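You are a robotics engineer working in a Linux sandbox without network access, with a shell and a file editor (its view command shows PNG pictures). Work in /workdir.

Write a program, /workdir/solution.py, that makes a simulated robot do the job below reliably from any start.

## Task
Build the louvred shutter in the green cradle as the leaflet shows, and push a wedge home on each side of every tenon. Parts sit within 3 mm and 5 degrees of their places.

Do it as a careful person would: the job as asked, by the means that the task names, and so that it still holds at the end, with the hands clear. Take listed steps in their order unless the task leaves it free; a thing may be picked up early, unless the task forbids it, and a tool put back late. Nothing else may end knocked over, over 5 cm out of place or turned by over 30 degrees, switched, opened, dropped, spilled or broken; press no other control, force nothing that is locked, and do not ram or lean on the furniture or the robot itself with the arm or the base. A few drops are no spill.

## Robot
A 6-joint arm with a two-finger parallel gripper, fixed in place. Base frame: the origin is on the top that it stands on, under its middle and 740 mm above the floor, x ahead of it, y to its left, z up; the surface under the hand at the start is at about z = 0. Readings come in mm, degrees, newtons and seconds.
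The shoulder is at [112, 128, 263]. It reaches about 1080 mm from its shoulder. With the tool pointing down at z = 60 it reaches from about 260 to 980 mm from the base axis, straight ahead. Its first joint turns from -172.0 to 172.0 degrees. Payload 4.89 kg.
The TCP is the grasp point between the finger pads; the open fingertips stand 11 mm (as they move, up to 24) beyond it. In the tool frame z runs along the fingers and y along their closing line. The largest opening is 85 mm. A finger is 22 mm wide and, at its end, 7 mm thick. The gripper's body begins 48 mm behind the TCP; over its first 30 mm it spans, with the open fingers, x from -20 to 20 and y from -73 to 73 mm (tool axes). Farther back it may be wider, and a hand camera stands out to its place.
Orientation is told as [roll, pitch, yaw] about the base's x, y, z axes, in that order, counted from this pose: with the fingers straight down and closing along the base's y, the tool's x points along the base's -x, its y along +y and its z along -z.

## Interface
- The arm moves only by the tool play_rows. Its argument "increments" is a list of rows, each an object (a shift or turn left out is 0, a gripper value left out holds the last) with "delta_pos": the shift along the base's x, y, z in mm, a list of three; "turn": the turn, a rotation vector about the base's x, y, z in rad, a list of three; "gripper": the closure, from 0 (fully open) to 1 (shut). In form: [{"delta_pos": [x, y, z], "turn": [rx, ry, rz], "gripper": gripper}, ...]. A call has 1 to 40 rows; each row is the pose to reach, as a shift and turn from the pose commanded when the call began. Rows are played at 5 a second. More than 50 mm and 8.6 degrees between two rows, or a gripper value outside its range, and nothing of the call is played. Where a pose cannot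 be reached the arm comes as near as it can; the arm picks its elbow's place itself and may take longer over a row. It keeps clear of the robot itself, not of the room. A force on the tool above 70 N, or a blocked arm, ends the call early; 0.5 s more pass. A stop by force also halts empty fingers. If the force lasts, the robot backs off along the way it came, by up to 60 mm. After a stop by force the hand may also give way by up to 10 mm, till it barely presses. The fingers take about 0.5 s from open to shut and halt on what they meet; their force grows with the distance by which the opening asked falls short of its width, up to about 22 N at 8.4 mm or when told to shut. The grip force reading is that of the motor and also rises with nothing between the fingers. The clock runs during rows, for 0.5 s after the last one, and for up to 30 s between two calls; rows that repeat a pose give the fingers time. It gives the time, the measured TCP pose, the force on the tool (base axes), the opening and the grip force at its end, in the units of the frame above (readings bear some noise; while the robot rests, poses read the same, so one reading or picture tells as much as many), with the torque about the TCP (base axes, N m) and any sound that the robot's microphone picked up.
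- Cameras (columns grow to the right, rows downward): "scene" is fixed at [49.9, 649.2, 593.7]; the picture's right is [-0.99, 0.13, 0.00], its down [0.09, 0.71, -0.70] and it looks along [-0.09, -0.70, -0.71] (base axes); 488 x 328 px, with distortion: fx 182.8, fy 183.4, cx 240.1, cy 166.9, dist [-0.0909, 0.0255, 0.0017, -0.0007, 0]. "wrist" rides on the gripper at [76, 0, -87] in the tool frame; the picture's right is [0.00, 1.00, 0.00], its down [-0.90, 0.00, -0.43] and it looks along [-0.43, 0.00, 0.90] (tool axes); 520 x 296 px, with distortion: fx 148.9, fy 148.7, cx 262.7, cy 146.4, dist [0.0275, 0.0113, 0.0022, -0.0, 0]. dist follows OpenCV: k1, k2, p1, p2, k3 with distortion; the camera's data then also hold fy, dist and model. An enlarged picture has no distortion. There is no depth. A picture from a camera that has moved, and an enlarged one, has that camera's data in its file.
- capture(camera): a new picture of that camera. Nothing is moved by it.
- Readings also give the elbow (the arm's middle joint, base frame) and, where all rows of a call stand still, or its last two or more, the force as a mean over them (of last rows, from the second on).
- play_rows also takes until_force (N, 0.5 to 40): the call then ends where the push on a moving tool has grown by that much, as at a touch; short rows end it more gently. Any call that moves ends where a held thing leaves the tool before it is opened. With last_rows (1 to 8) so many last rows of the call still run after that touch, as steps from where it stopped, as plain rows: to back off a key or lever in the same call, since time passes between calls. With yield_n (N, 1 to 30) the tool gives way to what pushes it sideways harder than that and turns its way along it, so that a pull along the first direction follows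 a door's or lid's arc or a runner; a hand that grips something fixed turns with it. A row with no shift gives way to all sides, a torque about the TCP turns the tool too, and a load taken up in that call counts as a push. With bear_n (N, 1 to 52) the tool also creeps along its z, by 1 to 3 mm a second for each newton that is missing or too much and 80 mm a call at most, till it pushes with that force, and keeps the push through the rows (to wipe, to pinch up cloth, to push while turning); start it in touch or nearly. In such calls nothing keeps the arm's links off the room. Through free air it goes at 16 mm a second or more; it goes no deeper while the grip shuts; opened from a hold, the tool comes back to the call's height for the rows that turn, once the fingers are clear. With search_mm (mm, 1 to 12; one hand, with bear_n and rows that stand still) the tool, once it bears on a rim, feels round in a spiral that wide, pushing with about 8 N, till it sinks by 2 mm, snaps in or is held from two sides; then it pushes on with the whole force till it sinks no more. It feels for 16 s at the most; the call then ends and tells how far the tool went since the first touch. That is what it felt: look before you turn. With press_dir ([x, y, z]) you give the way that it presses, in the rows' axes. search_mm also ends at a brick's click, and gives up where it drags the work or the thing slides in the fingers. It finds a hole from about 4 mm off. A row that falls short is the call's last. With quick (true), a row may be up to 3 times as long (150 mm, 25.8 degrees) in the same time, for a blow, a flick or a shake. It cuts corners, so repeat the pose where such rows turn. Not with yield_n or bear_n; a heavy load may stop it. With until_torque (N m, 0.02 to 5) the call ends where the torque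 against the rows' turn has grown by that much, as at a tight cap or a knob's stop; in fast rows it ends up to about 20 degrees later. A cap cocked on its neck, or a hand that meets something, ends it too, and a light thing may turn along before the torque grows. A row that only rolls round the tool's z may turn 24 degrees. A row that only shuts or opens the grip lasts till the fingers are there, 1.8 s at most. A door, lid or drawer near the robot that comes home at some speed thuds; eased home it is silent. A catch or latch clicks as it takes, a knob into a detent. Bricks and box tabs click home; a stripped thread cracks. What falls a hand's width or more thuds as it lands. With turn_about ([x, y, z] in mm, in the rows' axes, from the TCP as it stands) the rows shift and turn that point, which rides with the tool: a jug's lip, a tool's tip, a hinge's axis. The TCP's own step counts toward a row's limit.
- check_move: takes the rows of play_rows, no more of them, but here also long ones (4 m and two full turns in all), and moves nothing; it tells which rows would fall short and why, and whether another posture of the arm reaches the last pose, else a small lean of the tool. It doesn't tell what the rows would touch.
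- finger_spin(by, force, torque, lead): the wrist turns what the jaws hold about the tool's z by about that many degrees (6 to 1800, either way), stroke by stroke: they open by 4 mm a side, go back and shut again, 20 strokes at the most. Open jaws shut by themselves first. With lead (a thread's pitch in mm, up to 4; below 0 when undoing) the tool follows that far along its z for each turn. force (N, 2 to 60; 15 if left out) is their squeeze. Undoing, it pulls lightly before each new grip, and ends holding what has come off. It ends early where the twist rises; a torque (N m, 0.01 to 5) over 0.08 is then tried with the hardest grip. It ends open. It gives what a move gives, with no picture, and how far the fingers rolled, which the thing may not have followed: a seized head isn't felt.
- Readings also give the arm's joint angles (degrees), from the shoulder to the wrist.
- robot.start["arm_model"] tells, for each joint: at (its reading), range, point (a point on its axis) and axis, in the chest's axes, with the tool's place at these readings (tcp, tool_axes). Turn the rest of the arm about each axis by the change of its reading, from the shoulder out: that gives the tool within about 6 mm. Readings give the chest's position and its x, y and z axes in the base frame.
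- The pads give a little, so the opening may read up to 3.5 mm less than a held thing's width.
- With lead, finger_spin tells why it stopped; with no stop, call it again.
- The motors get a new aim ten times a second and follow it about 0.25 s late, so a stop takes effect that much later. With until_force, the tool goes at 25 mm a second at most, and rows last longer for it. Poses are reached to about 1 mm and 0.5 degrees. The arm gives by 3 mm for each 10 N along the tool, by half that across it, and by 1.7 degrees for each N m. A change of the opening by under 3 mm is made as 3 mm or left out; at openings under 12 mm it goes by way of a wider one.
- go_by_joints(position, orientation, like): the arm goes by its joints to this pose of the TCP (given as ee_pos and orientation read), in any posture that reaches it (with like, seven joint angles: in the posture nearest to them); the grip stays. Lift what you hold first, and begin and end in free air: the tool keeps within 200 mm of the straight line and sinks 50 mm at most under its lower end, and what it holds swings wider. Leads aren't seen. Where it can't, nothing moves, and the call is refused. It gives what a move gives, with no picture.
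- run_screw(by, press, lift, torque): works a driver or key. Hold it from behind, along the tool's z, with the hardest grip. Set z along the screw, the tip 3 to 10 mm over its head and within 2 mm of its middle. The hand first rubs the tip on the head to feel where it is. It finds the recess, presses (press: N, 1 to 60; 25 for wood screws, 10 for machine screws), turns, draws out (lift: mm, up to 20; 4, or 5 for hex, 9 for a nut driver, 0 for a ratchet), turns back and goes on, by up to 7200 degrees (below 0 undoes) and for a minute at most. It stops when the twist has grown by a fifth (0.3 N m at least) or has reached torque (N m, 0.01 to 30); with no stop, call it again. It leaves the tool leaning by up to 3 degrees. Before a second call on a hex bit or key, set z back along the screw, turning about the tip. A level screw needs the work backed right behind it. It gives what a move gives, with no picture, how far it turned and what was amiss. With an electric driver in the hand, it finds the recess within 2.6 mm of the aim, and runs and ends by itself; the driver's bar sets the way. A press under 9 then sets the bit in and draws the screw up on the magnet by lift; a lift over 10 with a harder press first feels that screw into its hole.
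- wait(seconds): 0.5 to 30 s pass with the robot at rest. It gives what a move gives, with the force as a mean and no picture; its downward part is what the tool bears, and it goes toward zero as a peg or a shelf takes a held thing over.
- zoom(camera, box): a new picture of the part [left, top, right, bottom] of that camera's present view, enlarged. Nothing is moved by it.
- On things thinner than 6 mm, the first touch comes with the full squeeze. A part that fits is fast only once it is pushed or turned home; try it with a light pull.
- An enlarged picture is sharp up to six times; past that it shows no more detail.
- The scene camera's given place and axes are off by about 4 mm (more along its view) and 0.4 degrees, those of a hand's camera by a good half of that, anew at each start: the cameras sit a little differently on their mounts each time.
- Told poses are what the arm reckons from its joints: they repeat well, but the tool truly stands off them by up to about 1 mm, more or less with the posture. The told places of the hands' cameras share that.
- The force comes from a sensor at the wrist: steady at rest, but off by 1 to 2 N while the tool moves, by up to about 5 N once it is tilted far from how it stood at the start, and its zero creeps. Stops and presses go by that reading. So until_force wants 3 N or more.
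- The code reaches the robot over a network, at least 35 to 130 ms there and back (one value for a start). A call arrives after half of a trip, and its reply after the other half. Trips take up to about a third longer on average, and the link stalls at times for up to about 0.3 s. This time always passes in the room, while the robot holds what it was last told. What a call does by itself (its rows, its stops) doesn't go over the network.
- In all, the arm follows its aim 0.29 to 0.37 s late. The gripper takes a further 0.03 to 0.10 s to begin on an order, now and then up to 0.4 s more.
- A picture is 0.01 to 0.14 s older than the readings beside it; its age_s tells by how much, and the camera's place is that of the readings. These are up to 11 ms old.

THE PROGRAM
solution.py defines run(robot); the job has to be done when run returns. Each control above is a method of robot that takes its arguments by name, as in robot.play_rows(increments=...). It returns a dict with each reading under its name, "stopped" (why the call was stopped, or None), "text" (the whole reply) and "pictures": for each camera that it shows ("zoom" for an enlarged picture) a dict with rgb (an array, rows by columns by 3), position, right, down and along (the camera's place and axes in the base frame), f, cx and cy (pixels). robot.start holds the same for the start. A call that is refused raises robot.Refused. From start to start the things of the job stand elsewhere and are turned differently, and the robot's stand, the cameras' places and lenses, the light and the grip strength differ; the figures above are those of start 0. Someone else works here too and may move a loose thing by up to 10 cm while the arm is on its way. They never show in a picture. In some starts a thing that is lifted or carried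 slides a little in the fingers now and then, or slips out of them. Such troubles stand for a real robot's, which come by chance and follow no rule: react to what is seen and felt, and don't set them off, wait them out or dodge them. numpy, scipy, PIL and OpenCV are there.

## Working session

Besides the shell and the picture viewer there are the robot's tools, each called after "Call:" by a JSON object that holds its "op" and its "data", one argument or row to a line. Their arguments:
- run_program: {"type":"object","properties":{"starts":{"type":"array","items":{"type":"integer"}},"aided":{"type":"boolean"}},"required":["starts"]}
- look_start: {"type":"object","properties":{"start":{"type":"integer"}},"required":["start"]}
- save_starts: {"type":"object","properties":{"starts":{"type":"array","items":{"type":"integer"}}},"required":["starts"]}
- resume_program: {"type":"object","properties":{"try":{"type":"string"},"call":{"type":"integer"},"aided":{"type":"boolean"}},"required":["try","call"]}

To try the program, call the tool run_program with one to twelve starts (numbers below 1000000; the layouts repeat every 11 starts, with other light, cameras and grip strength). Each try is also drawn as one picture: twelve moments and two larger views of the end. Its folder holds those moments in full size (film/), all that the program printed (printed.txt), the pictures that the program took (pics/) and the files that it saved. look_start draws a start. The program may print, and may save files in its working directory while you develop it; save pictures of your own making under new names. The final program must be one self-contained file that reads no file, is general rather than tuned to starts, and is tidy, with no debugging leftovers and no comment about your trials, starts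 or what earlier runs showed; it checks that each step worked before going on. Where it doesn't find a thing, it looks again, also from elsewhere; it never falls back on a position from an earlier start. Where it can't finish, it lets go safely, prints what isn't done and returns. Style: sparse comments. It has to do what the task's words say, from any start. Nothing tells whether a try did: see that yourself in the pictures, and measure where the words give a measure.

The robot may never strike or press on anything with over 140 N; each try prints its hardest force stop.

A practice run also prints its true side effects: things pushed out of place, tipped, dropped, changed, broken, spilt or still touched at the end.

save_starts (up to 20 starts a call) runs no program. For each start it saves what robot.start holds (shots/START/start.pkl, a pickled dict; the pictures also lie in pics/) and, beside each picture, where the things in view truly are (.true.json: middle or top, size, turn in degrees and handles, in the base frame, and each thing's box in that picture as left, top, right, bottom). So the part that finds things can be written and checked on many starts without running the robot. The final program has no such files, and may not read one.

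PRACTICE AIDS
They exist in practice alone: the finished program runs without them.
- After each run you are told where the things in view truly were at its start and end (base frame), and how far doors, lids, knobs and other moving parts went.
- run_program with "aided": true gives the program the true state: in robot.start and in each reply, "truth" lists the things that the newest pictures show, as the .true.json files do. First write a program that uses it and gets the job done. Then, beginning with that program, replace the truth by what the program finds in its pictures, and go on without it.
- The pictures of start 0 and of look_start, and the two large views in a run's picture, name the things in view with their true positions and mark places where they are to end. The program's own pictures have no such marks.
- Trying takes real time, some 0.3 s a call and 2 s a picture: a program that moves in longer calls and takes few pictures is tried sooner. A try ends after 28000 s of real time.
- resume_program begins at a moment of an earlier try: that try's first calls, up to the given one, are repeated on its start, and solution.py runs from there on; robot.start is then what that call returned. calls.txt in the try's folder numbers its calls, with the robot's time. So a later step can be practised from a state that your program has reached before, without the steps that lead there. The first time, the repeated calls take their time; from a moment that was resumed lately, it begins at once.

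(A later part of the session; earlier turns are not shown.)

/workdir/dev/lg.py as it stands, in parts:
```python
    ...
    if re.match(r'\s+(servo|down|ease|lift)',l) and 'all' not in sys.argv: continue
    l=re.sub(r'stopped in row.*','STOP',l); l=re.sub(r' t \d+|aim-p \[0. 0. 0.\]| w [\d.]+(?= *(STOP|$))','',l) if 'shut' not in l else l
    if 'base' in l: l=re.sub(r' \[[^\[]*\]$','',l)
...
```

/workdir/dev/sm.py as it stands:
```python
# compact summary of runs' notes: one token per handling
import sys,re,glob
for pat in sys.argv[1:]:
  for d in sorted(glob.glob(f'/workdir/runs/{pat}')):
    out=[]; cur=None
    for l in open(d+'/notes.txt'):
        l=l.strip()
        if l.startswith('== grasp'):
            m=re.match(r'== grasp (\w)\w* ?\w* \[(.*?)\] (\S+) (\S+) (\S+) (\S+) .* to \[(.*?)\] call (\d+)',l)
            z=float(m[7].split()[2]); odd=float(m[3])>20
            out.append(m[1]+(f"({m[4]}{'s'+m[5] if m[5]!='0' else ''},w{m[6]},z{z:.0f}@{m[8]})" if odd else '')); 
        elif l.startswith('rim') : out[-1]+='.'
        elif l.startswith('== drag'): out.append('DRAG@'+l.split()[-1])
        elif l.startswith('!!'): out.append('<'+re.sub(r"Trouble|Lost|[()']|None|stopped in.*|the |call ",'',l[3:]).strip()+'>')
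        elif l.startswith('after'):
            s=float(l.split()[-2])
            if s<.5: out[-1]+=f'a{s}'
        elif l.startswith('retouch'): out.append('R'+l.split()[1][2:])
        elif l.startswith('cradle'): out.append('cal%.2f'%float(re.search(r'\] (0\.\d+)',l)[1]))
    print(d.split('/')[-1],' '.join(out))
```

Call:
{"op": "run_program", "data": {
  "starts": [133,134,135,136,137,138,139,140,141,142,143]
}}

```text
start 133: the program ran to its end; ended at 1337 s after 693 calls; force stops 1, the hardest at 75 N; side effects: none; picture: runs/052_start133/film.png
truly, at the start (base frame, mm): lower stile middle [843.0, 360.0, 23.0], turned -50.0 degrees; upper stile middle [900.0, 407.0, 23.0], turned -50.0 degrees; tenoned rail middle [702.0, 384.0, 76.0], turned -140.0 degrees; tenoned rail middle [773.0, 300.0, 76.0], turned -140.0 degrees; tenoned rail middle [984.0, 208.0, 18.0], turned -90.0 degrees; oak slat middle [336.0, 25.0, 64.0], turned -135.0 degrees; oak slat middle [288.0, -23.0, 64.0], turned -135.0 degrees; oak slat middle [392.0, -32.0, 64.0], turned -135.0 degrees; oak slat middle [344.0, -80.0, 64.0], turned -135.0 degrees; oak slat middle [449.0, -88.0, 64.0], turned -135.0 degrees; oak slat middle [401.0, -136.0, 64.0], turned -135.0 degrees; oak slat middle [506.0, -145.0, 64.0], turned -135.0 degrees; oak slat middle [457.0, -193.0, 64.0], turned -135.0 degrees; small walnut wedge middle [241.0, -182.0, 3.0], turned -126.0 degrees; small walnut wedge middle [188.0, 134.0, 17.0], turned 91.0 degrees; small walnut wedge middle [334.0, -240.0, 25.0], turned -145.0 degrees
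truly, at the end (base frame, mm): lower stile middle [609.0, 113.0, 29.0], turned -135.0 degrees; upper stile middle [609.0, 113.0, 149.0], turned -135.0 degrees; tenoned rail middle [609.0, 113.0, 98.0], turned -135.0 degrees; tenoned rail middle [707.0, 211.0, 98.0], turned -135.0 degrees; tenoned rail middle [511.0, 16.0, 98.0], turned 45.0 degrees; oak slat middle [535.0, 39.0, 86.0], turned 90.0 degrees; oak slat middle [683.0, 187.0, 86.0], turned -90.0 degrees; oak slat middle [552.0, 56.0, 86.0], turned -90.0 degrees; oak slat middle [666.0, 170.0, 86.0], turned -90.0 degrees; oak slat middle [568.0, 73.0, 86.0], turned -90.0 degrees; oak slat middle [649.0, 154.0, 86.0], turned -90.0 degrees; oak slat middle [585.0, 90.0, 86.0], turned -90.0 degrees; oak slat middle [632.0, 136.0, 86.0], turned -90.0 degrees; small walnut wedge middle [522.0, 25.0, 163.0], turned -135.0 degrees; small walnut wedge middle [697.0, 201.0, 163.0], turned 45.0 degrees; small walnut wedge middle [619.0, 124.0, 163.0], turned -135.0 degrees
The shutter is built and wedged.

start 134: the program ran to its end; ended at 1034 s after 608 calls; force stops 0; side effects: none; picture: runs/052_start134/film.png
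truly, at the start (base frame, mm): lower stile middle [63.0, 428.0, 23.0], turned 47.0 degrees; upper stile middle [25.0, 571.0, 22.0], turned 24.0 degrees; tenoned rail middle [56.0, 285.0, 76.0], turned -43.0 degrees; tenoned rail middle [130.0, 366.0, 76.0], turned -43.0 degrees; tenoned rail middle [205.0, 446.0, 76.0], turned -43.0 degrees; oak slat middle [400.0, -88.0, 64.0], turned -45.0 degrees; oak slat middle [448.0, -136.0, 64.0], turned -45.0 degrees; oak slat middle [456.0, -32.0, 64.0], turned -45.0 degrees; oak slat middle [504.0, -80.0, 64.0], turned -45.0 degrees; oak slat middle [513.0, 25.0, 64.0], turned -45.0 degrees; oak slat middle [561.0, -23.0, 64.0], turned -45.0 degrees; oak slat middle [569.0, 81.0, 64.0], turned -45.0 degrees; oak slat middle [617.0, 33.0, 64.0], turned -45.0 degrees; small walnut wedge middle [511.0, -250.0, 25.0], turned -99.0 degrees; small walnut wedge middle [261.0, -208.0, 17.0], turned 86.0 degrees; small walnut wedge middle [572.0, -175.0, 25.0], turned -63.0 degrees
truly, at the end (base frame, mm): lower stile middle [312.0, 184.0, 29.0], turned -45.0 degrees; upper stile middle [312.0, 183.0, 149.0], turned -45.0 degrees; tenoned rail middle [214.0, 281.0, 98.0], turned -45.0 degrees; tenoned rail middle [409.0, 86.0, 98.0], turned -45.0 degrees; tenoned rail middle [312.0, 184.0, 98.0], turned -45.0 degrees; oak slat middle [352.0, 144.0, 86.0], turned 0.0 degrees; oak slat middle [335.0, 161.0, 86.0], turned 0.0 degrees; oak slat middle [271.0, 224.0, 86.0], turned 0.0 degrees; oak slat middle [288.0, 207.0, 86.0], turned 0.0 degrees; oak slat middle [237.0, 258.0, 86.0], turned 0.0 degrees; oak slat middle [254.0, 241.0, 86.0], turned 0.0 degrees; oak slat middle [386.0, 110.0, 86.0], turned 0.0 degrees; oak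 slat middle [369.0, 126.0, 86.0], turned 0.0 degrees; small walnut wedge middle [204.0, 290.0, 163.0], turned -45.0 degrees; small walnut wedge middle [302.0, 193.0, 163.0], turned 135.0 degrees; small walnut wedge middle [322.0, 173.0, 163.0], turned -45.0 degrees
The shutter is built and wedged.

start 135: the program ran to its end; ended at 1128 s after 706 calls; force stops 0; side effects: none; picture: runs/052_start135/film.png
truly, at the start (base frame, mm): lower stile middle [69.0, 393.0, 23.0], turned 36.0 degrees; upper stile middle [26.0, 453.0, 23.0], turned 36.0 degrees; tenoned rail middle [35.0, 254.0, 76.0], turned -54.0 degrees; tenoned rail middle [124.0, 319.0, 76.0], turned -54.0 degrees; tenoned rail middle [337.0, 461.0, 19.0], turned 121.0 degrees; oak slat middle [435.0, -124.0, 64.0], turned -45.0 degrees; oak slat middle [483.0, -172.0, 64.0], turned -45.0 degrees; oak slat middle [491.0, -67.0, 64.0], turned -45.0 degrees; oak slat middle [540.0, -115.0, 64.0], turned -45.0 degrees; oak slat middle [548.0, -11.0, 64.0], turned -45.0 degrees; oak slat middle [596.0, -59.0, 64.0], turned -45.0 degrees; oak slat middle [605.0, 46.0, 64.0], turned -45.0 degrees; oak slat middle [653.0, -2.0, 64.0], turned -45.0 degrees; small walnut wedge middle [408.0, -305.0, 17.0], turned -132.0 degrees; small walnut wedge middle [568.0, -224.0, 25.0], turned -37.0 degrees; small walnut wedge middle [658.0, -71.0, 25.0], turned 134.0 degrees
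truly, at the end (base frame, mm): lower stile middle [347.0, 148.0, 29.0], turned -45.0 degrees; upper stile middle [347.0, 148.0, 149.0], turned -45.0 degrees; tenoned rail middle [249.0, 246.0, 98.0], turned -45.0 degrees; tenoned rail middle [347.0, 148.0, 98.0], turned -45.0 degrees; tenoned rail middle [445.0, 51.0, 98.0], turned 135.0 degrees; oak slat middle [307.0, 189.0, 86.0], turned 0.0 degrees; oak slat middle [324.0, 172.0, 86.0], turned 0.0 degrees; oak slat middle [273.0, 223.0, 86.0], turned 0.0 degrees; oak slat middle [290.0, 206.0, 86.0], turned 0.0 degrees; oak slat middle [387.0, 108.0, 86.0], turned 0.0 degrees; oak slat middle [370.0, 125.0, 86.0], turned 0.0 degrees; oak slat middle [421.0, 74.0, 86.0], turned 0.0 degrees; oak slat middle [405.0, 91.0, 86.0], turned 0.0 degrees; small walnut wedge middle [259.0, 235.0, 163.0], turned -46.0 degrees; small walnut wedge middle [337.0, 158.0, 163.0], turned -45.0 degrees; small walnut wedge middle [357.0, 138.0, 163.0], turned 135.0 degrees
The shutter is built and wedged.

start 136: the program ran to its end; ended at 1213 s after 747 calls; force stops 0; side effects: none; picture: runs/052_start136/film.png
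truly, at the start (base frame, mm): lower stile middle [854.0, 389.0, 23.0], turned -50.0 degrees; upper stile middle [910.0, 437.0, 23.0], turned -50.0 degrees; tenoned rail middle [712.0, 414.0, 76.0], turned -140.0 degrees; tenoned rail middle [783.0, 330.0, 76.0], turned -140.0 degrees; tenoned rail middle [987.0, 164.0, 17.0], turned 55.0 degrees; oak slat middle [336.0, 25.0, 64.0], turned -135.0 degrees; oak slat middle [288.0, -23.0, 64.0], turned -135.0 degrees; oak slat middle [392.0, -32.0, 64.0], turned -135.0 degrees; oak slat middle [344.0, -80.0, 64.0], turned -135.0 degrees; oak slat middle [449.0, -88.0, 64.0], turned -135.0 degrees; oak slat middle [401.0, -136.0, 64.0], turned -135.0 degrees; oak slat middle [506.0, -145.0, 64.0], turned -135.0 degrees; oak slat middle [457.0, -193.0, 64.0], turned -135.0 degrees; small walnut wedge middle [235.0, -121.0, 25.0], turned -175.0 degrees; small walnut wedge middle [235.0, 140.0, 17.0], turned -44.0 degrees; small walnut wedge middle [467.0, -258.0, 17.0], turned 124.0 degrees
truly, at the end (base frame, mm): lower stile middle [608.0, 114.0, 29.0], turned -135.0 degrees; upper stile middle [609.0, 114.0, 149.0], turned -135.0 degrees; tenoned rail middle [609.0, 114.0, 98.0], turned -135.0 degrees; tenoned rail middle [706.0, 211.0, 98.0], turned -135.0 degrees; tenoned rail middle [511.0, 16.0, 98.0], turned 45.0 degrees; oak slat middle [534.0, 40.0, 86.0], turned 90.0 degrees; oak slat middle [683.0, 188.0, 86.0], turned -90.0 degrees; oak slat middle [551.0, 56.0, 86.0], turned -90.0 degrees; oak slat middle [666.0, 171.0, 86.0], turned -90.0 degrees; oak slat middle [568.0, 73.0, 86.0], turned -90.0 degrees; oak slat middle [649.0, 154.0, 86.0], turned -90.0 degrees; oak slat middle [632.0, 137.0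, 86.0], turned -90.0 degrees; small walnut wedge middle [697.0, 202.0, 163.0], turned -135.0 degrees; small walnut wedge middle [716.0, 221.0, 163.0], turned 46.0 degrees; small walnut wedge middle [619.0, 124.0, 163.0], turned -135.0 degrees; small walnut wedge middle [522.0, 26.0, 163.0], turned 45.0 degrees
The shutter is built and wedged.

start 137: the program ran to its end; ended at 1036 s after 590 calls; force stops 0; side effects: none; picture: runs/052_start137/film.png
truly, at the start (base frame, mm): lower stile middle [66.0, 350.0, 23.0], turned 48.0 degrees; upper stile middle [-14.0, 439.0, 23.0], turned -155.0 degrees; tenoned rail middle [61.0, 207.0, 76.0], turned -42.0 degrees; tenoned rail middle [134.0, 289.0, 76.0], turned -42.0 degrees; tenoned rail middle [208.0, 371.0, 76.0], turned -42.0 degrees; oak slat middle [400.0, -159.0, 64.0], turned -45.0 degrees; oak slat middle [448.0, -207.0, 64.0], turned -45.0 degrees; oak slat middle [456.0, -102.0, 64.0], turned -45.0 degrees; oak slat middle [504.0, -151.0, 64.0], turned -45.0 degrees; oak slat middle [513.0, -46.0, 64.0], turned -45.0 degrees; oak slat middle [561.0, -94.0, 64.0], turned -45.0 degrees; oak slat middle [569.0, 11.0, 64.0], turned -45.0 degrees; oak slat middle [617.0, -37.0, 64.0], turned -45.0 degrees; small walnut wedge middle [327.0, -193.0, 17.0], turned 58.0 degrees; small walnut wedge middle [289.0, -248.0, 17.0], turned -113.0 degrees; small walnut wedge middle [671.0, -136.0, 25.0], turned -156.0 degrees
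truly, at the end (base frame, mm): lower stile middle [312.0, 113.0, 29.0], turned -45.0 degrees; upper stile middle [312.0, 113.0, 149.0], turned 135.0 degrees; tenoned rail middle [409.0, 15.0, 98.0], turned 135.0 degrees; tenoned rail middle [214.0, 211.0, 98.0], turned 135.0 degrees; tenoned rail middle [312.0, 113.0, 98.0], turned -45.0 degrees; oak slat middle [288.0, 136.0, 86.0], turned 0.0 degrees; oak slat middle [352.0, 73.0, 86.0], turned 0.0 degrees; oak slat middle [272.0, 153.0, 86.0], turned 0.0 degrees; oak slat middle [386.0, 39.0, 86.0], turned 0.0 degrees; oak slat middle [369.0, 56.0, 86.0], turned 0.0 degrees; oak slat middle [255.0, 170.0, 86.0], turned 0.0 degrees; oak slat middle [238.0, 187.0, 86.0], turned 0.0 degrees; small walnut wedge middle [302.0, 122.0, 163.0], turned 135.0 degrees; small walnut wedge middle [322.0, 103.0, 163.0], turned -45.0 degrees; small walnut wedge middle [205.0, 220.0, 163.0], turned 135.0 degrees; small walnut wedge middle [400.0, 25.0, 163.0], turned 135.0 degrees
The shutter is built and wedged.

start 138: the program ran to its end; ended at 1123 s after 636 calls; force stops 0; side effects: none; picture: runs/052_start138/film.png
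truly, at the start (base frame, mm): lower stile middle [827.0, 387.0, 23.0], turned -41.0 degrees; upper stile middle [876.0, 442.0, 23.0], turned -41.0 degrees; tenoned rail middle [684.0, 390.0, 76.0], turned -131.0 degrees; tenoned rail middle [766.0, 318.0, 76.0], turned -131.0 degrees; tenoned rail middle [848.0, 245.0, 76.0], turned -131.0 degrees; oak slat middle [322.0, 17.0, 64.0], turned -134.0 degrees; oak slat middle [275.0, -33.0, 64.0], turned -134.0 degrees; oak slat middle [380.0, -39.0, 64.0], turned -134.0 degrees; oak slat middle [333.0, -88.0, 64.0], turned -134.0 degrees; oak slat middle [438.0, -94.0, 64.0], turned -134.0 degrees; oak slat middle [391.0, -143.0, 64.0], turned -134.0 degrees; oak slat middle [496.0, -149.0, 64.0], turned -134.0 degrees; oak slat middle [449.0, -198.0, 64.0], turned -134.0 degrees; small walnut wedge middle [247.0, 118.0, 17.0], turned 12.0 degrees; small walnut wedge middle [263.0, -87.0, 11.0], turned -42.0 degrees; small walnut wedge middle [293.0, -152.0, 25.0], turned -44.0 degrees
truly, at the end (base frame, mm): lower stile middle [609.0, 113.0, 29.0], turned -135.0 degrees; upper stile middle [609.0, 113.0, 149.0], turned -135.0 degrees; tenoned rail middle [511.0, 16.0, 98.0], turned -135.0 degrees; tenoned rail middle [609.0, 113.0, 98.0], turned -135.0 degrees; tenoned rail middle [707.0, 211.0, 98.0], turned -135.0 degrees; oak slat middle [666.0, 170.0, 86.0], turned 90.0 degrees; oak slat middle [683.0, 187.0, 86.0], turned -90.0 degrees; oak slat middle [535.0, 39.0, 86.0], turned -90.0 degrees; oak slat middle [552.0, 56.0, 86.0], turned -90.0 degrees; oak slat middle [632.0, 136.0, 86.0], turned -90.0 degrees; oak slat middle [569.0, 73.0, 86.0], turned -90.0 degrees; oak slat middle [649.0, 153.0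, 86.0], turned -90.0 degrees; small walnut wedge middle [697.0, 201.0, 163.0], turned 45.0 degrees; small walnut wedge middle [522.0, 25.0, 163.0], turned 45.0 degrees; small walnut wedge middle [717.0, 221.0, 163.0], turned 45.0 degrees; small walnut wedge middle [619.0, 123.0, 163.0], turned 45.0 degrees
The shutter is built and wedged.

start 139: the program ran to its end; ended at 1128 s after 620 calls; force stops 0; side effects: none; picture: runs/052_start139/film.png
truly, at the start (base frame, mm): lower stile middle [832.0, 387.0, 23.0], turned -53.0 degrees; upper stile middle [891.0, 431.0, 23.0], turned -53.0 degrees; tenoned rail middle [692.0, 419.0, 76.0], turned -143.0 degrees; tenoned rail middle [759.0, 331.0, 76.0], turned -143.0 degrees; tenoned rail middle [959.0, 205.0, 17.0], turned -122.0 degrees; oak slat middle [336.0, 25.0, 64.0], turned -135.0 degrees; oak slat middle [288.0, -23.0, 64.0], turned -135.0 degrees; oak slat middle [392.0, -32.0, 64.0], turned -135.0 degrees; oak slat middle [344.0, -80.0, 64.0], turned -135.0 degrees; oak slat middle [449.0, -88.0, 64.0], turned -135.0 degrees; oak slat middle [401.0, -136.0, 64.0], turned -135.0 degrees; oak slat middle [506.0, -145.0, 64.0], turned -135.0 degrees; oak slat middle [457.0, -193.0, 64.0], turned -135.0 degrees; small walnut wedge middle [164.0, -72.0, 17.0], turned -92.0 degrees; small walnut wedge middle [248.0, 104.0, 17.0], turned -38.0 degrees; small walnut wedge middle [357.0, -237.0, 25.0], turned -122.0 degrees
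truly, at the end (base frame, mm): lower stile middle [609.0, 113.0, 29.0], turned -135.0 degrees; upper stile middle [609.0, 114.0, 149.0], turned -135.0 degrees; tenoned rail middle [609.0, 113.0, 98.0], turned -135.0 degrees; tenoned rail middle [707.0, 211.0, 98.0], turned -135.0 degrees; tenoned rail middle [511.0, 16.0, 98.0], turned -135.0 degrees; oak slat middle [535.0, 39.0, 86.0], turned 90.0 degrees; oak slat middle [683.0, 188.0, 86.0], turned -90.0 degrees; oak slat middle [552.0, 56.0, 86.0], turned -90.0 degrees; oak slat middle [666.0, 171.0, 86.0], turned -90.0 degrees; oak slat middle [568.0, 73.0, 86.0], turned -90.0 degrees; oak slat middle [649.0, 154.0, 86.0], turned -90.0 degrees; oak slat middle [585.0, 90.0, 86.0], turned -90.0 degrees; oak slat middle [632.0, 137.0, 86.0], turned -90.0 degrees; small walnut wedge middle [697.0, 201.0, 163.0], turned -135.0 degrees; small walnut wedge middle [716.0, 221.0, 163.0], turned 45.0 degrees; small walnut wedge middle [502.0, 6.0, 163.0], turned -135.0 degrees
The shutter is built and wedged.

start 140: the program ran to its end; ended at 1450 s after 374 calls; force stops 0; side effects: none; picture: runs/052_start140/film.png
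truly, at the start (base frame, mm): lower stile middle [39.0, 346.0, 23.0], turned 44.0 degrees; upper stile middle [31.0, 480.0, 23.0], turned 46.0 degrees; tenoned rail middle [24.0, 203.0, 76.0], turned -46.0 degrees; tenoned rail middle [103.0, 280.0, 76.0], turned -46.0 degrees; tenoned rail middle [253.0, 462.0, 17.0], turned 95.0 degrees; oak slat middle [400.0, -159.0, 64.0], turned -45.0 degrees; oak slat middle [448.0, -207.0, 64.0], turned -45.0 degrees; oak slat middle [456.0, -102.0, 64.0], turned -45.0 degrees; oak slat middle [504.0, -151.0, 64.0], turned -45.0 degrees; oak slat middle [513.0, -46.0, 64.0], turned -45.0 degrees; oak slat middle [561.0, -94.0, 64.0], turned -45.0 degrees; oak slat middle [569.0, 11.0, 64.0], turned -45.0 degrees; oak slat middle [617.0, -37.0, 64.0], turned -45.0 degrees; small walnut wedge middle [225.0, -274.0, 17.0], turned -7.0 degrees; small walnut wedge middle [654.0, -173.0, 25.0], turned 46.0 degrees; small walnut wedge middle [567.0, 93.0, 3.0], turned 156.0 degrees
truly, at the end (base frame, mm): lower stile middle [20.0, 405.0, 23.0], turned 46.0 degrees; upper stile middle [31.0, 479.0, 23.0], turned 46.0 degrees; tenoned rail middle [24.0, 203.0, 76.0], turned -46.0 degrees; tenoned rail middle [103.0, 280.0, 76.0], turned -46.0 degrees; tenoned rail middle [253.0, 462.0, 17.0], turned 95.0 degrees; oak slat middle [400.0, -159.0, 64.0], turned -45.0 degrees; oak slat middle [448.0, -207.0, 64.0], turned -45.0 degrees; oak slat middle [456.0, -102.0, 64.0], turned -45.0 degrees; oak slat middle [504.0, -151.0, 64.0], turned -45.0 degrees; oak slat middle [513.0, -46.0, 64.0], turned -45.0 degrees; oak slat middle [561.0, -94.0, 64.0], turned -45.0 degrees; oak slat middle [569.0, 11.0, 64.0], turned -45.0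 degrees; oak slat middle [617.0, -37.0, 64.0], turned -45.0 degrees; small walnut wedge middle [225.0, -274.0, 17.0], turned -7.0 degrees; small walnut wedge middle [654.0, -173.0, 25.0], turned 46.0 degrees; small walnut wedge middle [567.0, 93.0, 3.0], turned 156.0 degrees
Stopped: the lower stile could not be brought to its place
Not done: 1 x lower stile not fitted; 8 x slat not fitted; 3 x rail not fitted; 1 x upper stile not fitted; 6 x wedge not fitted; 6 x wedge not pushed home

start 141: the program ran to its end; ended at 1066 s after 618 calls; force stops 0; side effects: none; picture: runs/052_start141/film.png
truly, at the start (base frame, mm): lower stile middle [136.0, 344.0, 23.0], turned 49.0 degrees; upper stile middle [80.0, 392.0, 23.0], turned 49.0 degrees; tenoned rail middle [133.0, 200.0, 76.0], turned -41.0 degrees; tenoned rail middle [205.0, 283.0, 76.0], turned -41.0 degrees; tenoned rail middle [295.0, 422.0, 75.0], turned -45.0 degrees; oak slat middle [470.0, -159.0, 64.0], turned -45.0 degrees; oak slat middle [518.0, -207.0, 64.0], turned -45.0 degrees; oak slat middle [527.0, -102.0, 64.0], turned -45.0 degrees; oak slat middle [575.0, -151.0, 64.0], turned -45.0 degrees; oak slat middle [583.0, -46.0, 64.0], turned -45.0 degrees; oak slat middle [631.0, -94.0, 64.0], turned -45.0 degrees; oak slat middle [640.0, 11.0, 64.0], turned -45.0 degrees; oak slat middle [688.0, -37.0, 64.0], turned -45.0 degrees; small walnut wedge middle [436.0, -291.0, 17.0], turned -137.0 degrees; small walnut wedge middle [734.0, -138.0, 25.0], turned 38.0 degrees; small walnut wedge middle [642.0, 54.0, 25.0], turned -14.0 degrees
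truly, at the end (base frame, mm): lower stile middle [382.0, 113.0, 29.0], turned -45.0 degrees; upper stile middle [383.0, 113.0, 149.0], turned -45.0 degrees; tenoned rail middle [285.0, 211.0, 98.0], turned -45.0 degrees; tenoned rail middle [383.0, 113.0, 98.0], turned -45.0 degrees; tenoned rail middle [480.0, 16.0, 98.0], turned -45.0 degrees; oak slat middle [325.0, 171.0, 86.0], turned 0.0 degrees; oak slat middle [342.0, 153.0, 86.0], turned 0.0 degrees; oak slat middle [359.0, 136.0, 86.0], turned 0.0 degrees; oak slat middle [308.0, 187.0, 86.0], turned 0.0 degrees; oak slat middle [423.0, 73.0, 86.0], turned 0.0 degrees; oak slat middle [457.0, 39.0, 86.0], turned 0.0 degrees; oak slat middle [440.0, 56.0, 86.0], turned 0.0 degrees; small walnut wedge middle [373.0, 122.0, 163.0], turned -45.0 degrees; small walnut wedge middle [275.0, 220.0, 163.0], turned 135.0 degrees; small walnut wedge middle [471.0, 25.0, 163.0], turned -45.0 degrees; small walnut wedge middle [393.0, 103.0, 163.0], turned -45.0 degrees
The shutter is built and wedged.

start 142: the program ran to its end; ended at 1052 s after 630 calls; force stops 0; side effects: none; picture: runs/052_start142/film.png
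truly, at the start (base frame, mm): lower stile middle [823.0, 377.0, 23.0], turned -42.0 degrees; upper stile middle [872.0, 432.0, 23.0], turned -42.0 degrees; tenoned rail middle [679.0, 382.0, 76.0], turned -132.0 degrees; tenoned rail middle [761.0, 308.0, 76.0], turned -132.0 degrees; tenoned rail middle [843.0, 235.0, 76.0], turned -132.0 degrees; oak slat middle [336.0, 25.0, 64.0], turned -135.0 degrees; oak slat middle [288.0, -23.0, 64.0], turned -135.0 degrees; oak slat middle [392.0, -32.0, 64.0], turned -135.0 degrees; oak slat middle [344.0, -80.0, 64.0], turned -135.0 degrees; oak slat middle [449.0, -88.0, 64.0], turned -135.0 degrees; oak slat middle [401.0, -136.0, 64.0], turned -135.0 degrees; oak slat middle [506.0, -145.0, 64.0], turned -135.0 degrees; oak slat middle [457.0, -193.0, 64.0], turned -135.0 degrees; small walnut wedge middle [291.0, -93.0, 25.0], turned -66.0 degrees; small walnut wedge middle [301.0, 119.0, 17.0], turned 25.0 degrees; small walnut wedge middle [282.0, -211.0, 17.0], turned 164.0 degrees
truly, at the end (base frame, mm): lower stile middle [609.0, 113.0, 29.0], turned -135.0 degrees; upper stile middle [609.0, 114.0, 149.0], turned -135.0 degrees; tenoned rail middle [511.0, 16.0, 98.0], turned -135.0 degrees; tenoned rail middle [609.0, 113.0, 98.0], turned -135.0 degrees; tenoned rail middle [707.0, 211.0, 98.0], turned -135.0 degrees; oak slat middle [535.0, 39.0, 86.0], turned 90.0 degrees; oak slat middle [683.0, 187.0, 86.0], turned -90.0 degrees; oak slat middle [552.0, 56.0, 86.0], turned -90.0 degrees; oak slat middle [666.0, 171.0, 86.0], turned -90.0 degrees; oak slat middle [568.0, 73.0, 86.0], turned -90.0 degrees; oak slat middle [649.0, 154.0, 86.0], turned -90.0 degrees; oak slat middle [632.0, 137.0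, 86.0], turned -90.0 degrees; small walnut wedge middle [716.0, 221.0, 163.0], turned 45.0 degrees; small walnut wedge middle [697.0, 202.0, 163.0], turned 45.0 degrees; small walnut wedge middle [599.0, 104.0, 163.0], turned -135.0 degrees; small walnut wedge middle [522.0, 25.0, 163.0], turned 45.0 degrees
The shutter is built and wedged.

start 143: the program ran to its end; ended at 1087 s after 609 calls; force stops 0; side effects: none; picture: runs/052_start143/film.png
truly, at the start (base frame, mm): lower stile middle [55.0, 393.0, 23.0], turned 45.0 degrees; upper stile middle [23.0, 533.0, 22.0], turned 52.0 degrees; tenoned rail middle [44.0, 250.0, 76.0], turned -45.0 degrees; tenoned rail middle [121.0, 328.0, 76.0], turned -45.0 degrees; tenoned rail middle [238.0, 490.0, 67.0], turned -174.0 degrees; oak slat middle [407.0, -85.0, 64.0], turned -48.0 degrees; oak slat middle [453.0, -135.0, 64.0], turned -48.0 degrees; oak slat middle [466.0, -31.0, 64.0], turned -48.0 degrees; oak slat middle [512.0, -81.0, 64.0], turned -48.0 degrees; oak slat middle [526.0, 23.0, 64.0], turned -48.0 degrees; oak slat middle [571.0, -28.0, 64.0], turned -48.0 degrees; oak slat middle [585.0, 77.0, 64.0], turned -48.0 degrees; oak slat middle [631.0, 26.0, 64.0], turned -48.0 degrees; small walnut wedge middle [345.0, -240.0, 17.0], turned -24.0 degrees; small walnut wedge middle [538.0, -217.0, 25.0], turned -63.0 degrees; small walnut wedge middle [567.0, -170.0, 25.0], turned -176.0 degrees
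truly, at the end (base frame, mm): lower stile middle [311.0, 183.0, 29.0], turned -45.0 degrees; upper stile middle [311.0, 183.0, 149.0], turned -45.0 degrees; tenoned rail middle [213.0, 281.0, 98.0], turned -45.0 degrees; tenoned rail middle [409.0, 86.0, 98.0], turned -45.0 degrees; tenoned rail middle [311.0, 183.0, 98.0], turned 135.0 degrees; oak slat middle [288.0, 207.0, 86.0], turned 0.0 degrees; oak slat middle [334.0, 160.0, 86.0], turned 0.0 degrees; oak slat middle [254.0, 241.0, 86.0], turned 0.0 degrees; oak slat middle [271.0, 224.0, 86.0], turned 0.0 degrees; oak slat middle [351.0, 143.0, 86.0], turned 0.0 degrees; oak slat middle [237.0, 258.0, 86.0], turned 0.0 degrees; oak slat middle [385.0, 109.0, 86.0], turned 0.0 degrees; oak slat middle [368.0, 126.0, 86.0], turned 0.0 degrees; small walnut wedge middle [419.0, 75.0, 163.0], turned -45.0 degrees; small walnut wedge middle [321.0, 172.0, 163.0], turned -45.0 degrees; small walnut wedge middle [302.0, 193.0, 163.0], turned 135.0 degrees
The shutter is built and wedged.
```

```bash
cd /workdir; python3 dev/sm.py '052*' | cut -c1-620; cut -c1-190 runs/052_start140/notes.txt | head -60
```

```text
052_start133 cal0.78 l. s. s. s. s. s. s. s. s. r. r. r(-102,w34,z18@317) r(-38,w34,z98@336). u. w(38s0.0,w8.6,z170@421). w. w. w. w. DRAG@520 DRAG@532 DRAG@547 DRAG@564 w(-12s0.0,w34,z3@577) w(-38s0.0,w11.6,z170@598). R-1.0 R-0.9 R-1.1 R-1.2 R-1.0 R-0.9
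052_start134 cal0.78 l. s. s. s. s. s. s. s. s. r. r. r. u. w. w.. w. w. w. w(110s0.0,w11.6,z3@498) w(-38s0.0,w11.6,z170@519). R-0.8 R-1.2 R-0.4 R-0.6 R-0.8 R-0.7
052_start135 cal0.79 l. s. s. s. s. s. s. s. s. r. r. r(90s0.0,w20,z17@321) r(-35s0.0,w20,z98@341). u. <wedge is not where it was seen 430> w. w. w. w. w. w. R-1.3 R-1.1 R-0.6 R-0.7 R-0.9 R-0.7
052_start136 cal0.80 l.......... <lower stile does not go in 131> l..... s. s. s. s. s. s. s. s. r. r. r(-102,w36,z17@440) r(-35s0.0,w20,z98@459). u(12s-6,w34,z149@493). w(25,w11.6,z170@551). w. w. w. w. w. R-0.4 R-0.5 R-0.5 R-0.6 R-0.4 R-0.7
052_start137 cal0.79 l. s. s. s. s. s. s. s. s. r. r. r. u. w(12,w8.6,z170@396). w. w. w. w. w. R-0.6 R-0.1 R-0.3 R-0.4 R-0.4 R-0.6
052_start138 cal0.80 l. s. s. s. s. s. s. s. s. r. r. r. u. w. w. w. w. w. DRAG@508 w(130s0.0,w11.6,z3@523) w(-38s0.0,w11.6,z170@544). R-0.3 R-0.4 R-0.5 R-0.5 R-0.7 R-0.5
052_start139 cal0.78 l. s. s. s. s. s. s. s. s. r. r. r(-90,w36,z17@319) r(-35s0.0,w20,z98@338). u. w(38s0.0,w8.6,z170@426). w. w. w. w. w. R-0.9 R-1.0 R-1.0 R-1.1 R-1.1 R-0.9
052_start140 cal0.80 l <lower stile is not where it was 44> DRAG@58 DRAG@72 DRAG@86 DRAG@100 DRAG@114 DRAG@128 DRAG@142 DRAG@156 DRAG@170 DRAG@184 DRAG@198 DRAG@212 DRAG@226 DRAG@240 DRAG@254 DRAG@268 DRAG@282 DRAG@296 DRAG@310 DRAG@324 DRAG@338 DRAG@352 DRAG@366 <END Traceback most recent last:>
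052_start141 cal0.77 l. s. s. s. s. s. s. s. s. r. r. r. u. <wedge is not where it was seen 405> w. w. w. w. w. w. R-0.7 R-0.9 R-0.9 R-0.7 R-0.7 R-0.7
052_start142 cal0.78 l. s. s. s. s. s. s. s. s. r. r. r. u. w. w. w. w. w. w(-110s0.0,w11.6,z3@516) w(-38s0.0,w11.6,z170@537). R0.2 R0.3 R-0.0 R-0.1 R-0.0 R-0.0
052_start143 cal0.77 l. s. s. s. s. s. s. s. s. r. r. r. u. w. w. w. w.. w. w. R-1.6 R-1.7 R-1.5 R-1.4 R-1.4 R-1.2
cradle [310.8 112.9 0. ][ 0. 0. -44.9] 0.8029510005730274 [ 2.3 0.2 -2. ][-0.2 -0.1 -0.3]
leaflet 1 0.86 [-11.5 185.1 0. ][ 0. 0. -0.]
board 0.85 [np.float64(0.28), np.float64(0.3), np.float64(0.64), np.float64(0.25)] [ 47.3 337.1 -0. ][ 0. 0. -45.9]
  racked [ 0.54  0.54 -0.82]
board 0.84 [np.float64(0.8), np.float64(0.47)] [ 534.4 -124.7 -0. ][ 0. 0. -44.9]
  racked [0.72 0.75 0.71 0.63 0.68 0.78 0.7  0.78]
hunt lower stile 0.8 [ 33.1 484.3 15.1][ 0.2 -0.2 -134. ]
  stile 2 upper stile 0.87
hunt lower stile 0.8 [ 38.3 347. 18.1][ 1.6 -0.7 -136.4]
  stile 2 lower stile 0.85
hunt rail 0.68 [254. 463.6 20.4][-74.6 69.4 -59.6]
hunt wedge 0.87 [ 455.5 -291.5 19.2][ -0.8 -0.1 -166.6]
hunt wedge 0.86 [ 669.6 -129.9 25.3][ 1.2 -2.2 -35.5]
hunt wedge 0.87 [ 654.2 -173.4 26.4][ 1.5 -2.3 -130.4]
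hunt wedge 0.83 [ 225.2 -276. 18.9][ 4.8 4.7 95. ]
hunt wedge 0.64 [ 738.4 -125.3 5.3][-52.5 -73.8 -50.2]
hunt wedge 0.61 [565.8 71. 20. ][ 28.5 -41.2 60. ]
-- state 37 done 0
  surplus [229, 231, 5, 34, 57, 59, -84, -58]
inspect lower stile 0.95 ['0.85+0.95', '0.85+0.95', '0.53+0.91', '0.71+0.91', '0.79+0.95', '0.80+0.95', '0.28+0.91', '0.35+0.93'] [ 39.4 346. 22.9][ 0. 0. 44.1] tilt 0.0
== grasp lower stile [ 39. 346.  23.] 6.5 12 0 34 [-1.  0.  0.] to [311. 113.  29.] call 42
pre lower stile [ 0.8 11.2 -0. ][-0.1 0.1 -3.8] 0.16 121
!! Lost('the lower stile is not where it was') call 44 None
hunt lower stile 0.75 [ 23.5 406.3 17.3][-0.1 -1.1 44.9]
  stile 2 lower stile 0.86
  surplus [249, 250, -53, -45, 69, 69, 22, 27]
inspect lower stile 0.84 ['0.86+0.83', '0.86+0.82', '0.37+0.80', '0.38+0.79', '0.85+0.83', '0.85+0.83', '0.63+0.77', '0.65+0.75'] [ 20.2 404.7 23. ][ 0. 0. 45.7] tilt 0.0
== drag [ 20. 405.  23.] [26. 15.  0.] 0 call 58
pre lower stile [ 0.7 -0.3 0. ][ 0. 0.1 -0.1] 0.85 10
    shove floor h=-2.4 t 170 aim-p [0. 0. 0.] F [-0.4  0.5  1.4] w 0.0 stopped in row 6: the force on the tool  
  surplus [249, 253, 14, 20, 22, 71, -79, -58]
inspect lower stile 0.93 ['0.87+0.92', '0.87+0.92', '0.58+0.86', '0.62+0.87', '0.63+0.83', '0.86+0.92', '0.24+0.49', '0.35+0.89'] [ 19.9 405.3 21.9][ 0.  0. -134.3] tilt 0.0
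  surplus [367, 373, -124, -149, 109, 109, 35, 42]
inspect lower stile 0.82 ['0.87+0.80', '0.86+0.80', '0.33+0.80', '0.28+0.76', '0.84+0.80', '0.84+0.80', '0.63+0.73', '0.66+0.75'] [ 20.1 404.9 22.6][-0.1 -0.2 45.7] tilt 0.2
== drag [ 20. 405.  23.] [26. 15.  0.] 0 call 72
pre lower stile [-0.2 -0. 0. ][ 0. -0. -0.3] 0.85 6
    shove floor h=-2.4 t 227 aim-p [0. 0. 0.] F [0.1 0.1 0.9] w 0.0 stopped in row 6: the force on the tool  
  surplus [251, 254, -69, -65, 21, 71, 15, 18]
inspect lower stile 0.92 ['0.87+0.91', '0.87+0.91', '0.29+-1.43', '0.33+0.89', '0.62+0.81', '0.85+0.91', '0.58+0.85', '0.60+0.87'] [ 20.6 405. 21.9][ 0. -0. 45.8] tilt 0.0
  surplus [369, 373, 33, 43, 109, 110, -103, -78]
inspect lower stile 0.87 ['0.87+0.84', '0.87+0.84', '0.62+0.77', '0.66+0.79', '0.84+0.84', '0.84+0.85', '0.36+0.85', '0.39+0.84'] [ 20.7 404.7 22.5][ -0.  0. -134.2] tilt 0.0
== drag [ 21. 405.  22.] [26. 15.  0.] 0 call 86
pre lower stile [-0.1 -0.1 0. ][-0. 0. -0.4] 0.85 6
    shove floor h=-2.4 t 285 aim-p [0. 0. 0.] F [ 0.5 -0.4  1.1] w 0.0 stopped in row 6: the force on the tool  
  surplus [251, 254, -52, -73, 71, 71, 16, 23]
inspect lower stile 0.93 ['0.88+0.91', '0.87+0.91', '0.37+0.90', '0.32+0.86', '0.85+0.92', '0.85+0.92', '0.59+0.84', '0.63+0.86'] [ 20.7 404.8 22.5][-0. -0. 45.8] tilt 0.0
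  surplus [369, 375, 31, 39, 109, 110, -127, -121]
inspect lower stile 0.9 ['0.87+0.86', '0.87+0.87', '0.62+0.80', '0.65+0.81', '0.84+0.87', '0.84+0.87', '0.28+0.57', '0.33+0.85'] [ 20.5 404.7 22.6][ 0.3 -0.3 -134.2] tilt 0.3
== drag [ 21. 405.  23.] [26. 15.  0.] 0 call 100
pre lower stile [-0.1 -0.1 0. ][-0. 0. -0.3] 0.84 6
    shove floor h=-2.5 t 342 aim-p [0. 0. 0.] F [-0.3  0.2  0. ] w 0.0 stopped in row 6: the force on the tool  
  surplus [251, 252, 19, 21, 71, 70, -64, -71]
inspect lower stile 0.92 ['0.87+0.90', '0.88+0.90', '0.61+0.82', '0.62+0.87', '0.85+0.91', '0.85+0.91', '0.34+0.83', '0.32+0.86'] [ 20.4 404.9 22.2][ 0. -0. -134.2] tilt 0.0
  surplus [370, 371, -143, -131, 44, 110, 33, 43]
inspect lower stile 0.89 ['0.87+0.86', '0.87+0.86', '0.24+0.56', '0.34+0.83', '0.67+0.81', '0.84+0.87', '0.62+0.78', '0.67+0.81'] [ 20.4 404.4 22. ][ 0. 0. 45.8] tilt 0.0
== drag [ 20. 404.  22.] [26. 15.  0.] 0 call 114
pre lower stile [ 0.4 0.2 -0. ][-0. 0. -0.4] 0.84 6
    shove floor h=-2.5 t 400 aim-p [0. 0. 0.] F [ 0.2 -0.1  0.7] w 0.0 stopped in row 6: the force on the tool  
  surplus [250, 254, 16, 32, 21, 72, -69, -57]
inspect lower stile 0.93 ['0.87+0.92', '0.87+0.92', '0.59+0.86', '0.68+0.89', '0.62+0.80', '0.86+0.92', '0.29+-1.38', '0.35+0.90'] [ 20.6 404.9 22.4][ 0.3 -0.4 -134.2] tilt 0.4
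```

View /workdir/runs/052_start140/film.png

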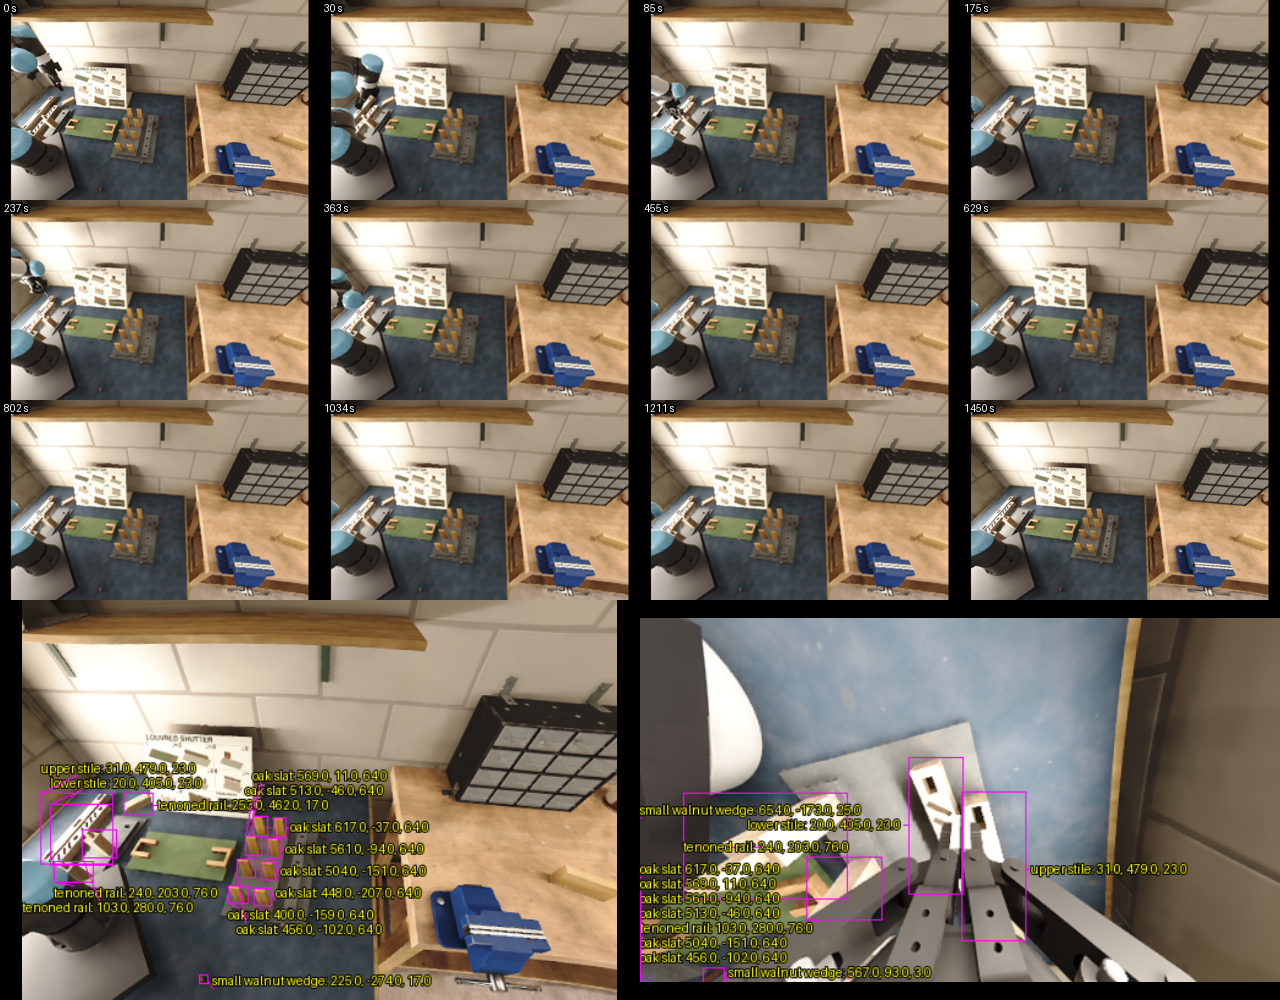

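```bash
cd /workdir; grep -n "cradle\|grasp\|held\|base\|rim\|!!\|stile \[\|  in " runs/052_start136/notes.txt | cut -c1-135 | sed 's/stopped in row.*//; s/ t [0-9]* aim-p//' | head -64; grep -n "drag\|shove\|inspect wedge" runs/052_start133/notes.txt | tail -18 | sed 's/\[.0\.[0-9]*+.*\.[0-9]*.\] \[/[/' | cut -c1-150; grep -n -B1 -A1 "75\|7[0-9]\.[0-9] N" runs/052_start133/calls.txt | grep -i "stop" | head -3
```

```text
1:cradle [608.7 113.2 0. ][ -0. -0. -135.1] 0.7959247658185371 [-0. -0.7 -0.1][-0.1 0.1 0. ]
21:== grasp lower stile [854. 389.  23.] 0.0 0 0 34 [0. 0. 0.] to [609. 113.  29.] call 44
22:pre lower stile [ 0.1 0.2 -0.1][0. 0. 0.] 0.87 129
26:  held [0.2 0.4 0. ][-0. 0.2 -0. ] 0.86 107 slid [0.3 0.4 0.8][-0. -0.4 0. ] 0.86
27:  base [ 0. -0.1 0. ][0. 0. 0.] 0.78 64
28:  held [0.2 0.3 0. ][-0.1 0.2 -0.1] 0.87 107 slid [0.3 0.3 0.7][-0.1 -0.4 -0.1] 0.87
29:  base [-0. 0.1 0. ][0. 0. 0.] 0.71 56
35:    rim h=-5.3 [ 0.2 -0.3 -0.7] F [-0.9 -0.3  0.8] w 34.1  
36:    in h=7.7 [0. 0. 0.] F [-1.5 -1.4  0.6] w 34.1 
39:  held [0.1 0.2 0. ][ 0. -1.9 -0.1] 0.87 108 slid [0.2 0.2 0.8][ 0. -2.5 -0.1] 0.87
40:  base [-0. 0. 0.][0. 0. 0.] 0.76 58
43:    rim h=-2.9 [0. 0. 0.] F [ 0.2  0.3 -1.4] w 34.1 
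44:  held [0.2 0.2 0. ][-0.1 -1.8 -0.1] 0.87 108 slid [0.2 0.2 0.8][-0.1 -2.4 -0.1] 0.87
45:  base [-0. -0. 0.][0. 0. 0.] 0.8 56
48:    rim h=-2.4 [0. 0. 0.] F [-0.3  0.8 -1.1] w 34.1 
49:  held [0.2 0.2 0. ][-0.1 -1.7 -0.1] 0.87 108 slid [0.2 0.2 0.7][-0.1 -2.3 -0.1] 0.87
50:  base [-0. 0.3 0. ][ 0. 0. -0.] 0.77 59
53:    rim h=-5.7 [ 0.1  0.  -0.3] F [-1.5 -0.5  0.8] w 34.1  
54:    in h=8.0 [0. 0. 0.] F [-1.1  0.   0.7] w 34.1 
57:  held [ 0. 0.2 -0. ][-0.1 -4.2 -0.1] 0.87 108 slid [0. 0.2 1.1][-0.1 -5.1 -0.1] 0.87
58:  base [-0. 0.1 0. ][ 0. 0. -0.] 0.79 57
64:    rim h=-3.1 [0. 0. 0.] F [-0.3  0.6 -0.9] w 34.1 
65:  held [-0. 0.2 0. ][-0.1 -4. -0.1] 0.87 108 slid [-0. 0.2 1. ][-0.1 -4.8 -0.1] 0.87
66:  base [-0. 0.1 0. ][0. 0. 0.] 0.77 64
72:    rim h=-5.2 [-0.4 -0.1 -0.8] F [-0.5  0.2 -0.2] w 34.1  
73:    in h=7.0 [0. 0. 0.] F [-2.   0.   4.3] w 34.1 
77:  held [-0.1 0.3 0. ][-0.1 -5.8 -0. ] 0.86 106 slid [-0.1 0.3 1.3][-0.1 -6.8 -0. ] 0.87
78:  base [-0. 0.1 0. ][0. 0. 0.] 0.73 62
80:    rim h=-3.2 [0. 0. 0.] F [ 0.3 -0.2 -1.1] w 34.1 
81:  held [-0.1 0.2 0. ][-0.1 -5.7 -0. ] 0.87 106 slid [-0.1 0.2 1.3][-0. -6.7 -0. ] 0.87
82:  base [-0. -0. 0.][0. 0. 0.] 0.77 61
88:    rim h=-2.0 [0. 0. 0.] F [-0.3  1.2  0. ] w 34.1 
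89:  held [-0.1 0.2 -0. ][-0.1 -5.4 -0.1] 0.86 106 slid [-0.1 0.2 1.3][-0.1 -6.5 -0.1] 0.87
90:  base [-0. 0. 0.][0. 0. 0.] 0.77 63
95:    rim h=-2.0 [0. 0. 0.] F [ 0.3  1.2 -0.5] w 34.1 
96:  held [-0.1 0.2 0. ][-0.1 -4.9 -0. ] 0.87 107 slid [-0.1 0.2 1.2][-0.1 -5.8 -0. ] 0.87
97:  base [-0. -0. 0.][0. 0. 0.1] 0.75 62
102:    rim h=-2.1 [0. 0. 0.] F [-0.4  1.3 -0.5] w 34.1 
103:!! Trouble('the lower stile does not go in') call 131 None
104:  held [-0.1 0. 0. ][-0.1 -4.8 -0.2] 0.87 107 slid [-0.1 0. 1.3][-0. -5.8 -0.1] 0.87
107:== grasp lower stile [525. 253.  15.] 0.0 0 0 34 [0. 0. 0.] to [609. 113.  29.] call 139
108:pre lower stile [ 0. -0.8 0. ][-0. 0.1 0.2] 0.88 131
112:  held [-0.4 0.3 0. ][-0.1 0.7 -0. ] 0.87 110 slid [-0.4 0.3 0. ][-0.1 0.7 -0. ] 0.87
113:  base [0. 0.1 0. ][ 0. 0. -0.1] 0.81 61
114:  held [-0.4 0.3 0. ][-0.1 0.7 -0.1] 0.87 109 slid [-0.4 0.3 0.1][-0.1 0.6 -0.1] 0.87
115:  base [-0. 0. 0.][ 0. 0. -0.1] 0.81 54
120:    rim h=-5.8 [ 0.   0.1 -0.2] F [-1.4 -0.4  1.1] w 34.1  
121:    in h=8.1 [0. 0. 0.] F [-1.   0.7  1.3] w 34.1 
124:  held [-0.5 0.2 0. ][-0.1 -1.4 -0.1] 0.87 108 slid [-0.5 0.2 0.2][-0.1 -1.6 -0.1] 0.87
125:  base [0. 0.2 0. ][ 0. 0. -0.1] 0.76 57
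128:    rim h=-4.0 [0. 0. 0.] F [ 0.3  0.3 -0.8] w 34.1 
129:    in h=7.9 [0. 0. 0.] F [-0.6  0.2  1.9] w 34.1 
132:  held [-0.6 0.2 0. ][-0. -4. -0.1] 0.87 106 slid [-0.6 0.2 0.3][-0. -4.3 -0.1] 0.87
133:  base [0. 0.6 0. ][ 0. 0. -0.1] 0.76 57
136:    rim h=-2.8 [0. 0. 0.] F [ 0.   1.  -1.2] w 34.1 
137:  held [-0.7 0.2 -0. ][-0.1 -3.9 -0.1] 0.87 106 slid [-0.7 0.2 0.3][-0.1 -4.1 -0.1] 0.87
138:  base [0. 0.8 0. ][ 0. 0. -0.1] 0.8 61
142:    rim h=-4.0 [0. 0. 0.] F [-0.1  0.6 -1.1] w 34.1 
143:  held [-0.7 0.2 0. ][-0.1 -4.1 -0.1] 0.87 106 slid [-0.7 0.2 0.2][-0. -4.3 -0.1] 0.87
144:  base [0. 0.7 0. ][ 0. 0. -0.1] 0.79 56
147:    rim h=-4.8 [-0.1 -0.2 -1.2] F [1.1 1.1 1. ] w 34.1  
148:    in h=0.1 [-0.5 -0.1 -1.3] F [-0.6 -0.1  3.2] w 34.1  
153:stile [ 0.4 -1.4 29. ][ 0. 0. -0.2] 0.87
155:== grasp slat [289. -23.  64.] 12.5 25 0 32 [ 0. -0. 43.] to [682. 188.  86.] call 193
364:    shove floor h=-2.6 t 942 aim-p [0. 0. 0.] F [ 0.  -0.1  1. ] w 0.0 stopped in row 6: the force on the tool  
365:inspect wedge 0.96 [ 263.8 -210.8 3.3][ 99.2 29.9 -103.5] tilt 85.3
366:== drag [ 264. -211.    3.] [-29.   8.   0.] 0 call 532
368:    shove floor h=-2.9 t 984 aim-p [0. 0. 0.] F [ 0.6 -0.4  0.9] w 0.0 stopped in row 6: the force on the tool  
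369:    shoved h=35.2 t 988 aim-p [0. 0. 0.] F [ 0.7 -0.3  0.8] w 0.0 stopped in row 9: the force on the tool  
370:inspect wedge 0.97 [ 246.4 -200.1 4.1][ 96.7 36.4 -97.8] tilt 86.8
371:inspect wedge 0.95 [ 246.5 -200.5 3.9][ 95. 42. -102.] tilt 85.9
372:== drag [ 247. -200.    4.] [ 10. -17.   0.] 15 call 547
374:    shove floor h=-3.6 t 1044 aim-p [0. 0. 0.] F [ 0.2 -0.5  1.3] w 0.0 stopped in row 6: the force on the tool  
375:    shoved h=22.7 t 1047 aim-p [0. 0. 0.] F [ 0.1 -0.1  0.7] w 0.0 stopped in row 7: the force on the tool  
376:    shoved h=23.4 t 1048 aim-p [0. 0. 0.] F [-0.7  0.4  0.3] w 0.0 stopped in row 1: the force on the tool  
377:    shoved h=26.0 t 1050 aim-p [0. 0. 0.] F [ 0.4 -0.5  2.1] w 0.0 stopped in row 1: the force on the tool  
378:    shoved h=26.1 t 1050 aim-p [0. 0. 0.] F [0.5 0.3 1.2] w 0.0 stopped in row 1: the force on the tool  
379:inspect wedge 0.95 [ 254.1 -211.2 3.8][ 36.9 -80.1 39.6] tilt 85.9
380:== drag [ 254. -211.    4.] [-17.  10.   0.] 0 call 564
382:    shove floor h=-2.6 t 1100 aim-p [0. 0. 0.] F [0.7 0.  0.6] w 0.0 stopped in row 6: the force on the tool  
383:inspect wedge 0.97 [ 246.8 -207.3 3.6][ 44.2 -77.5 47.5] tilt 85.9
393:inspect wedge 0.97 [522.4 252.8 3.9][-106.2 -28.2 -114.1] tilt 85.9
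```

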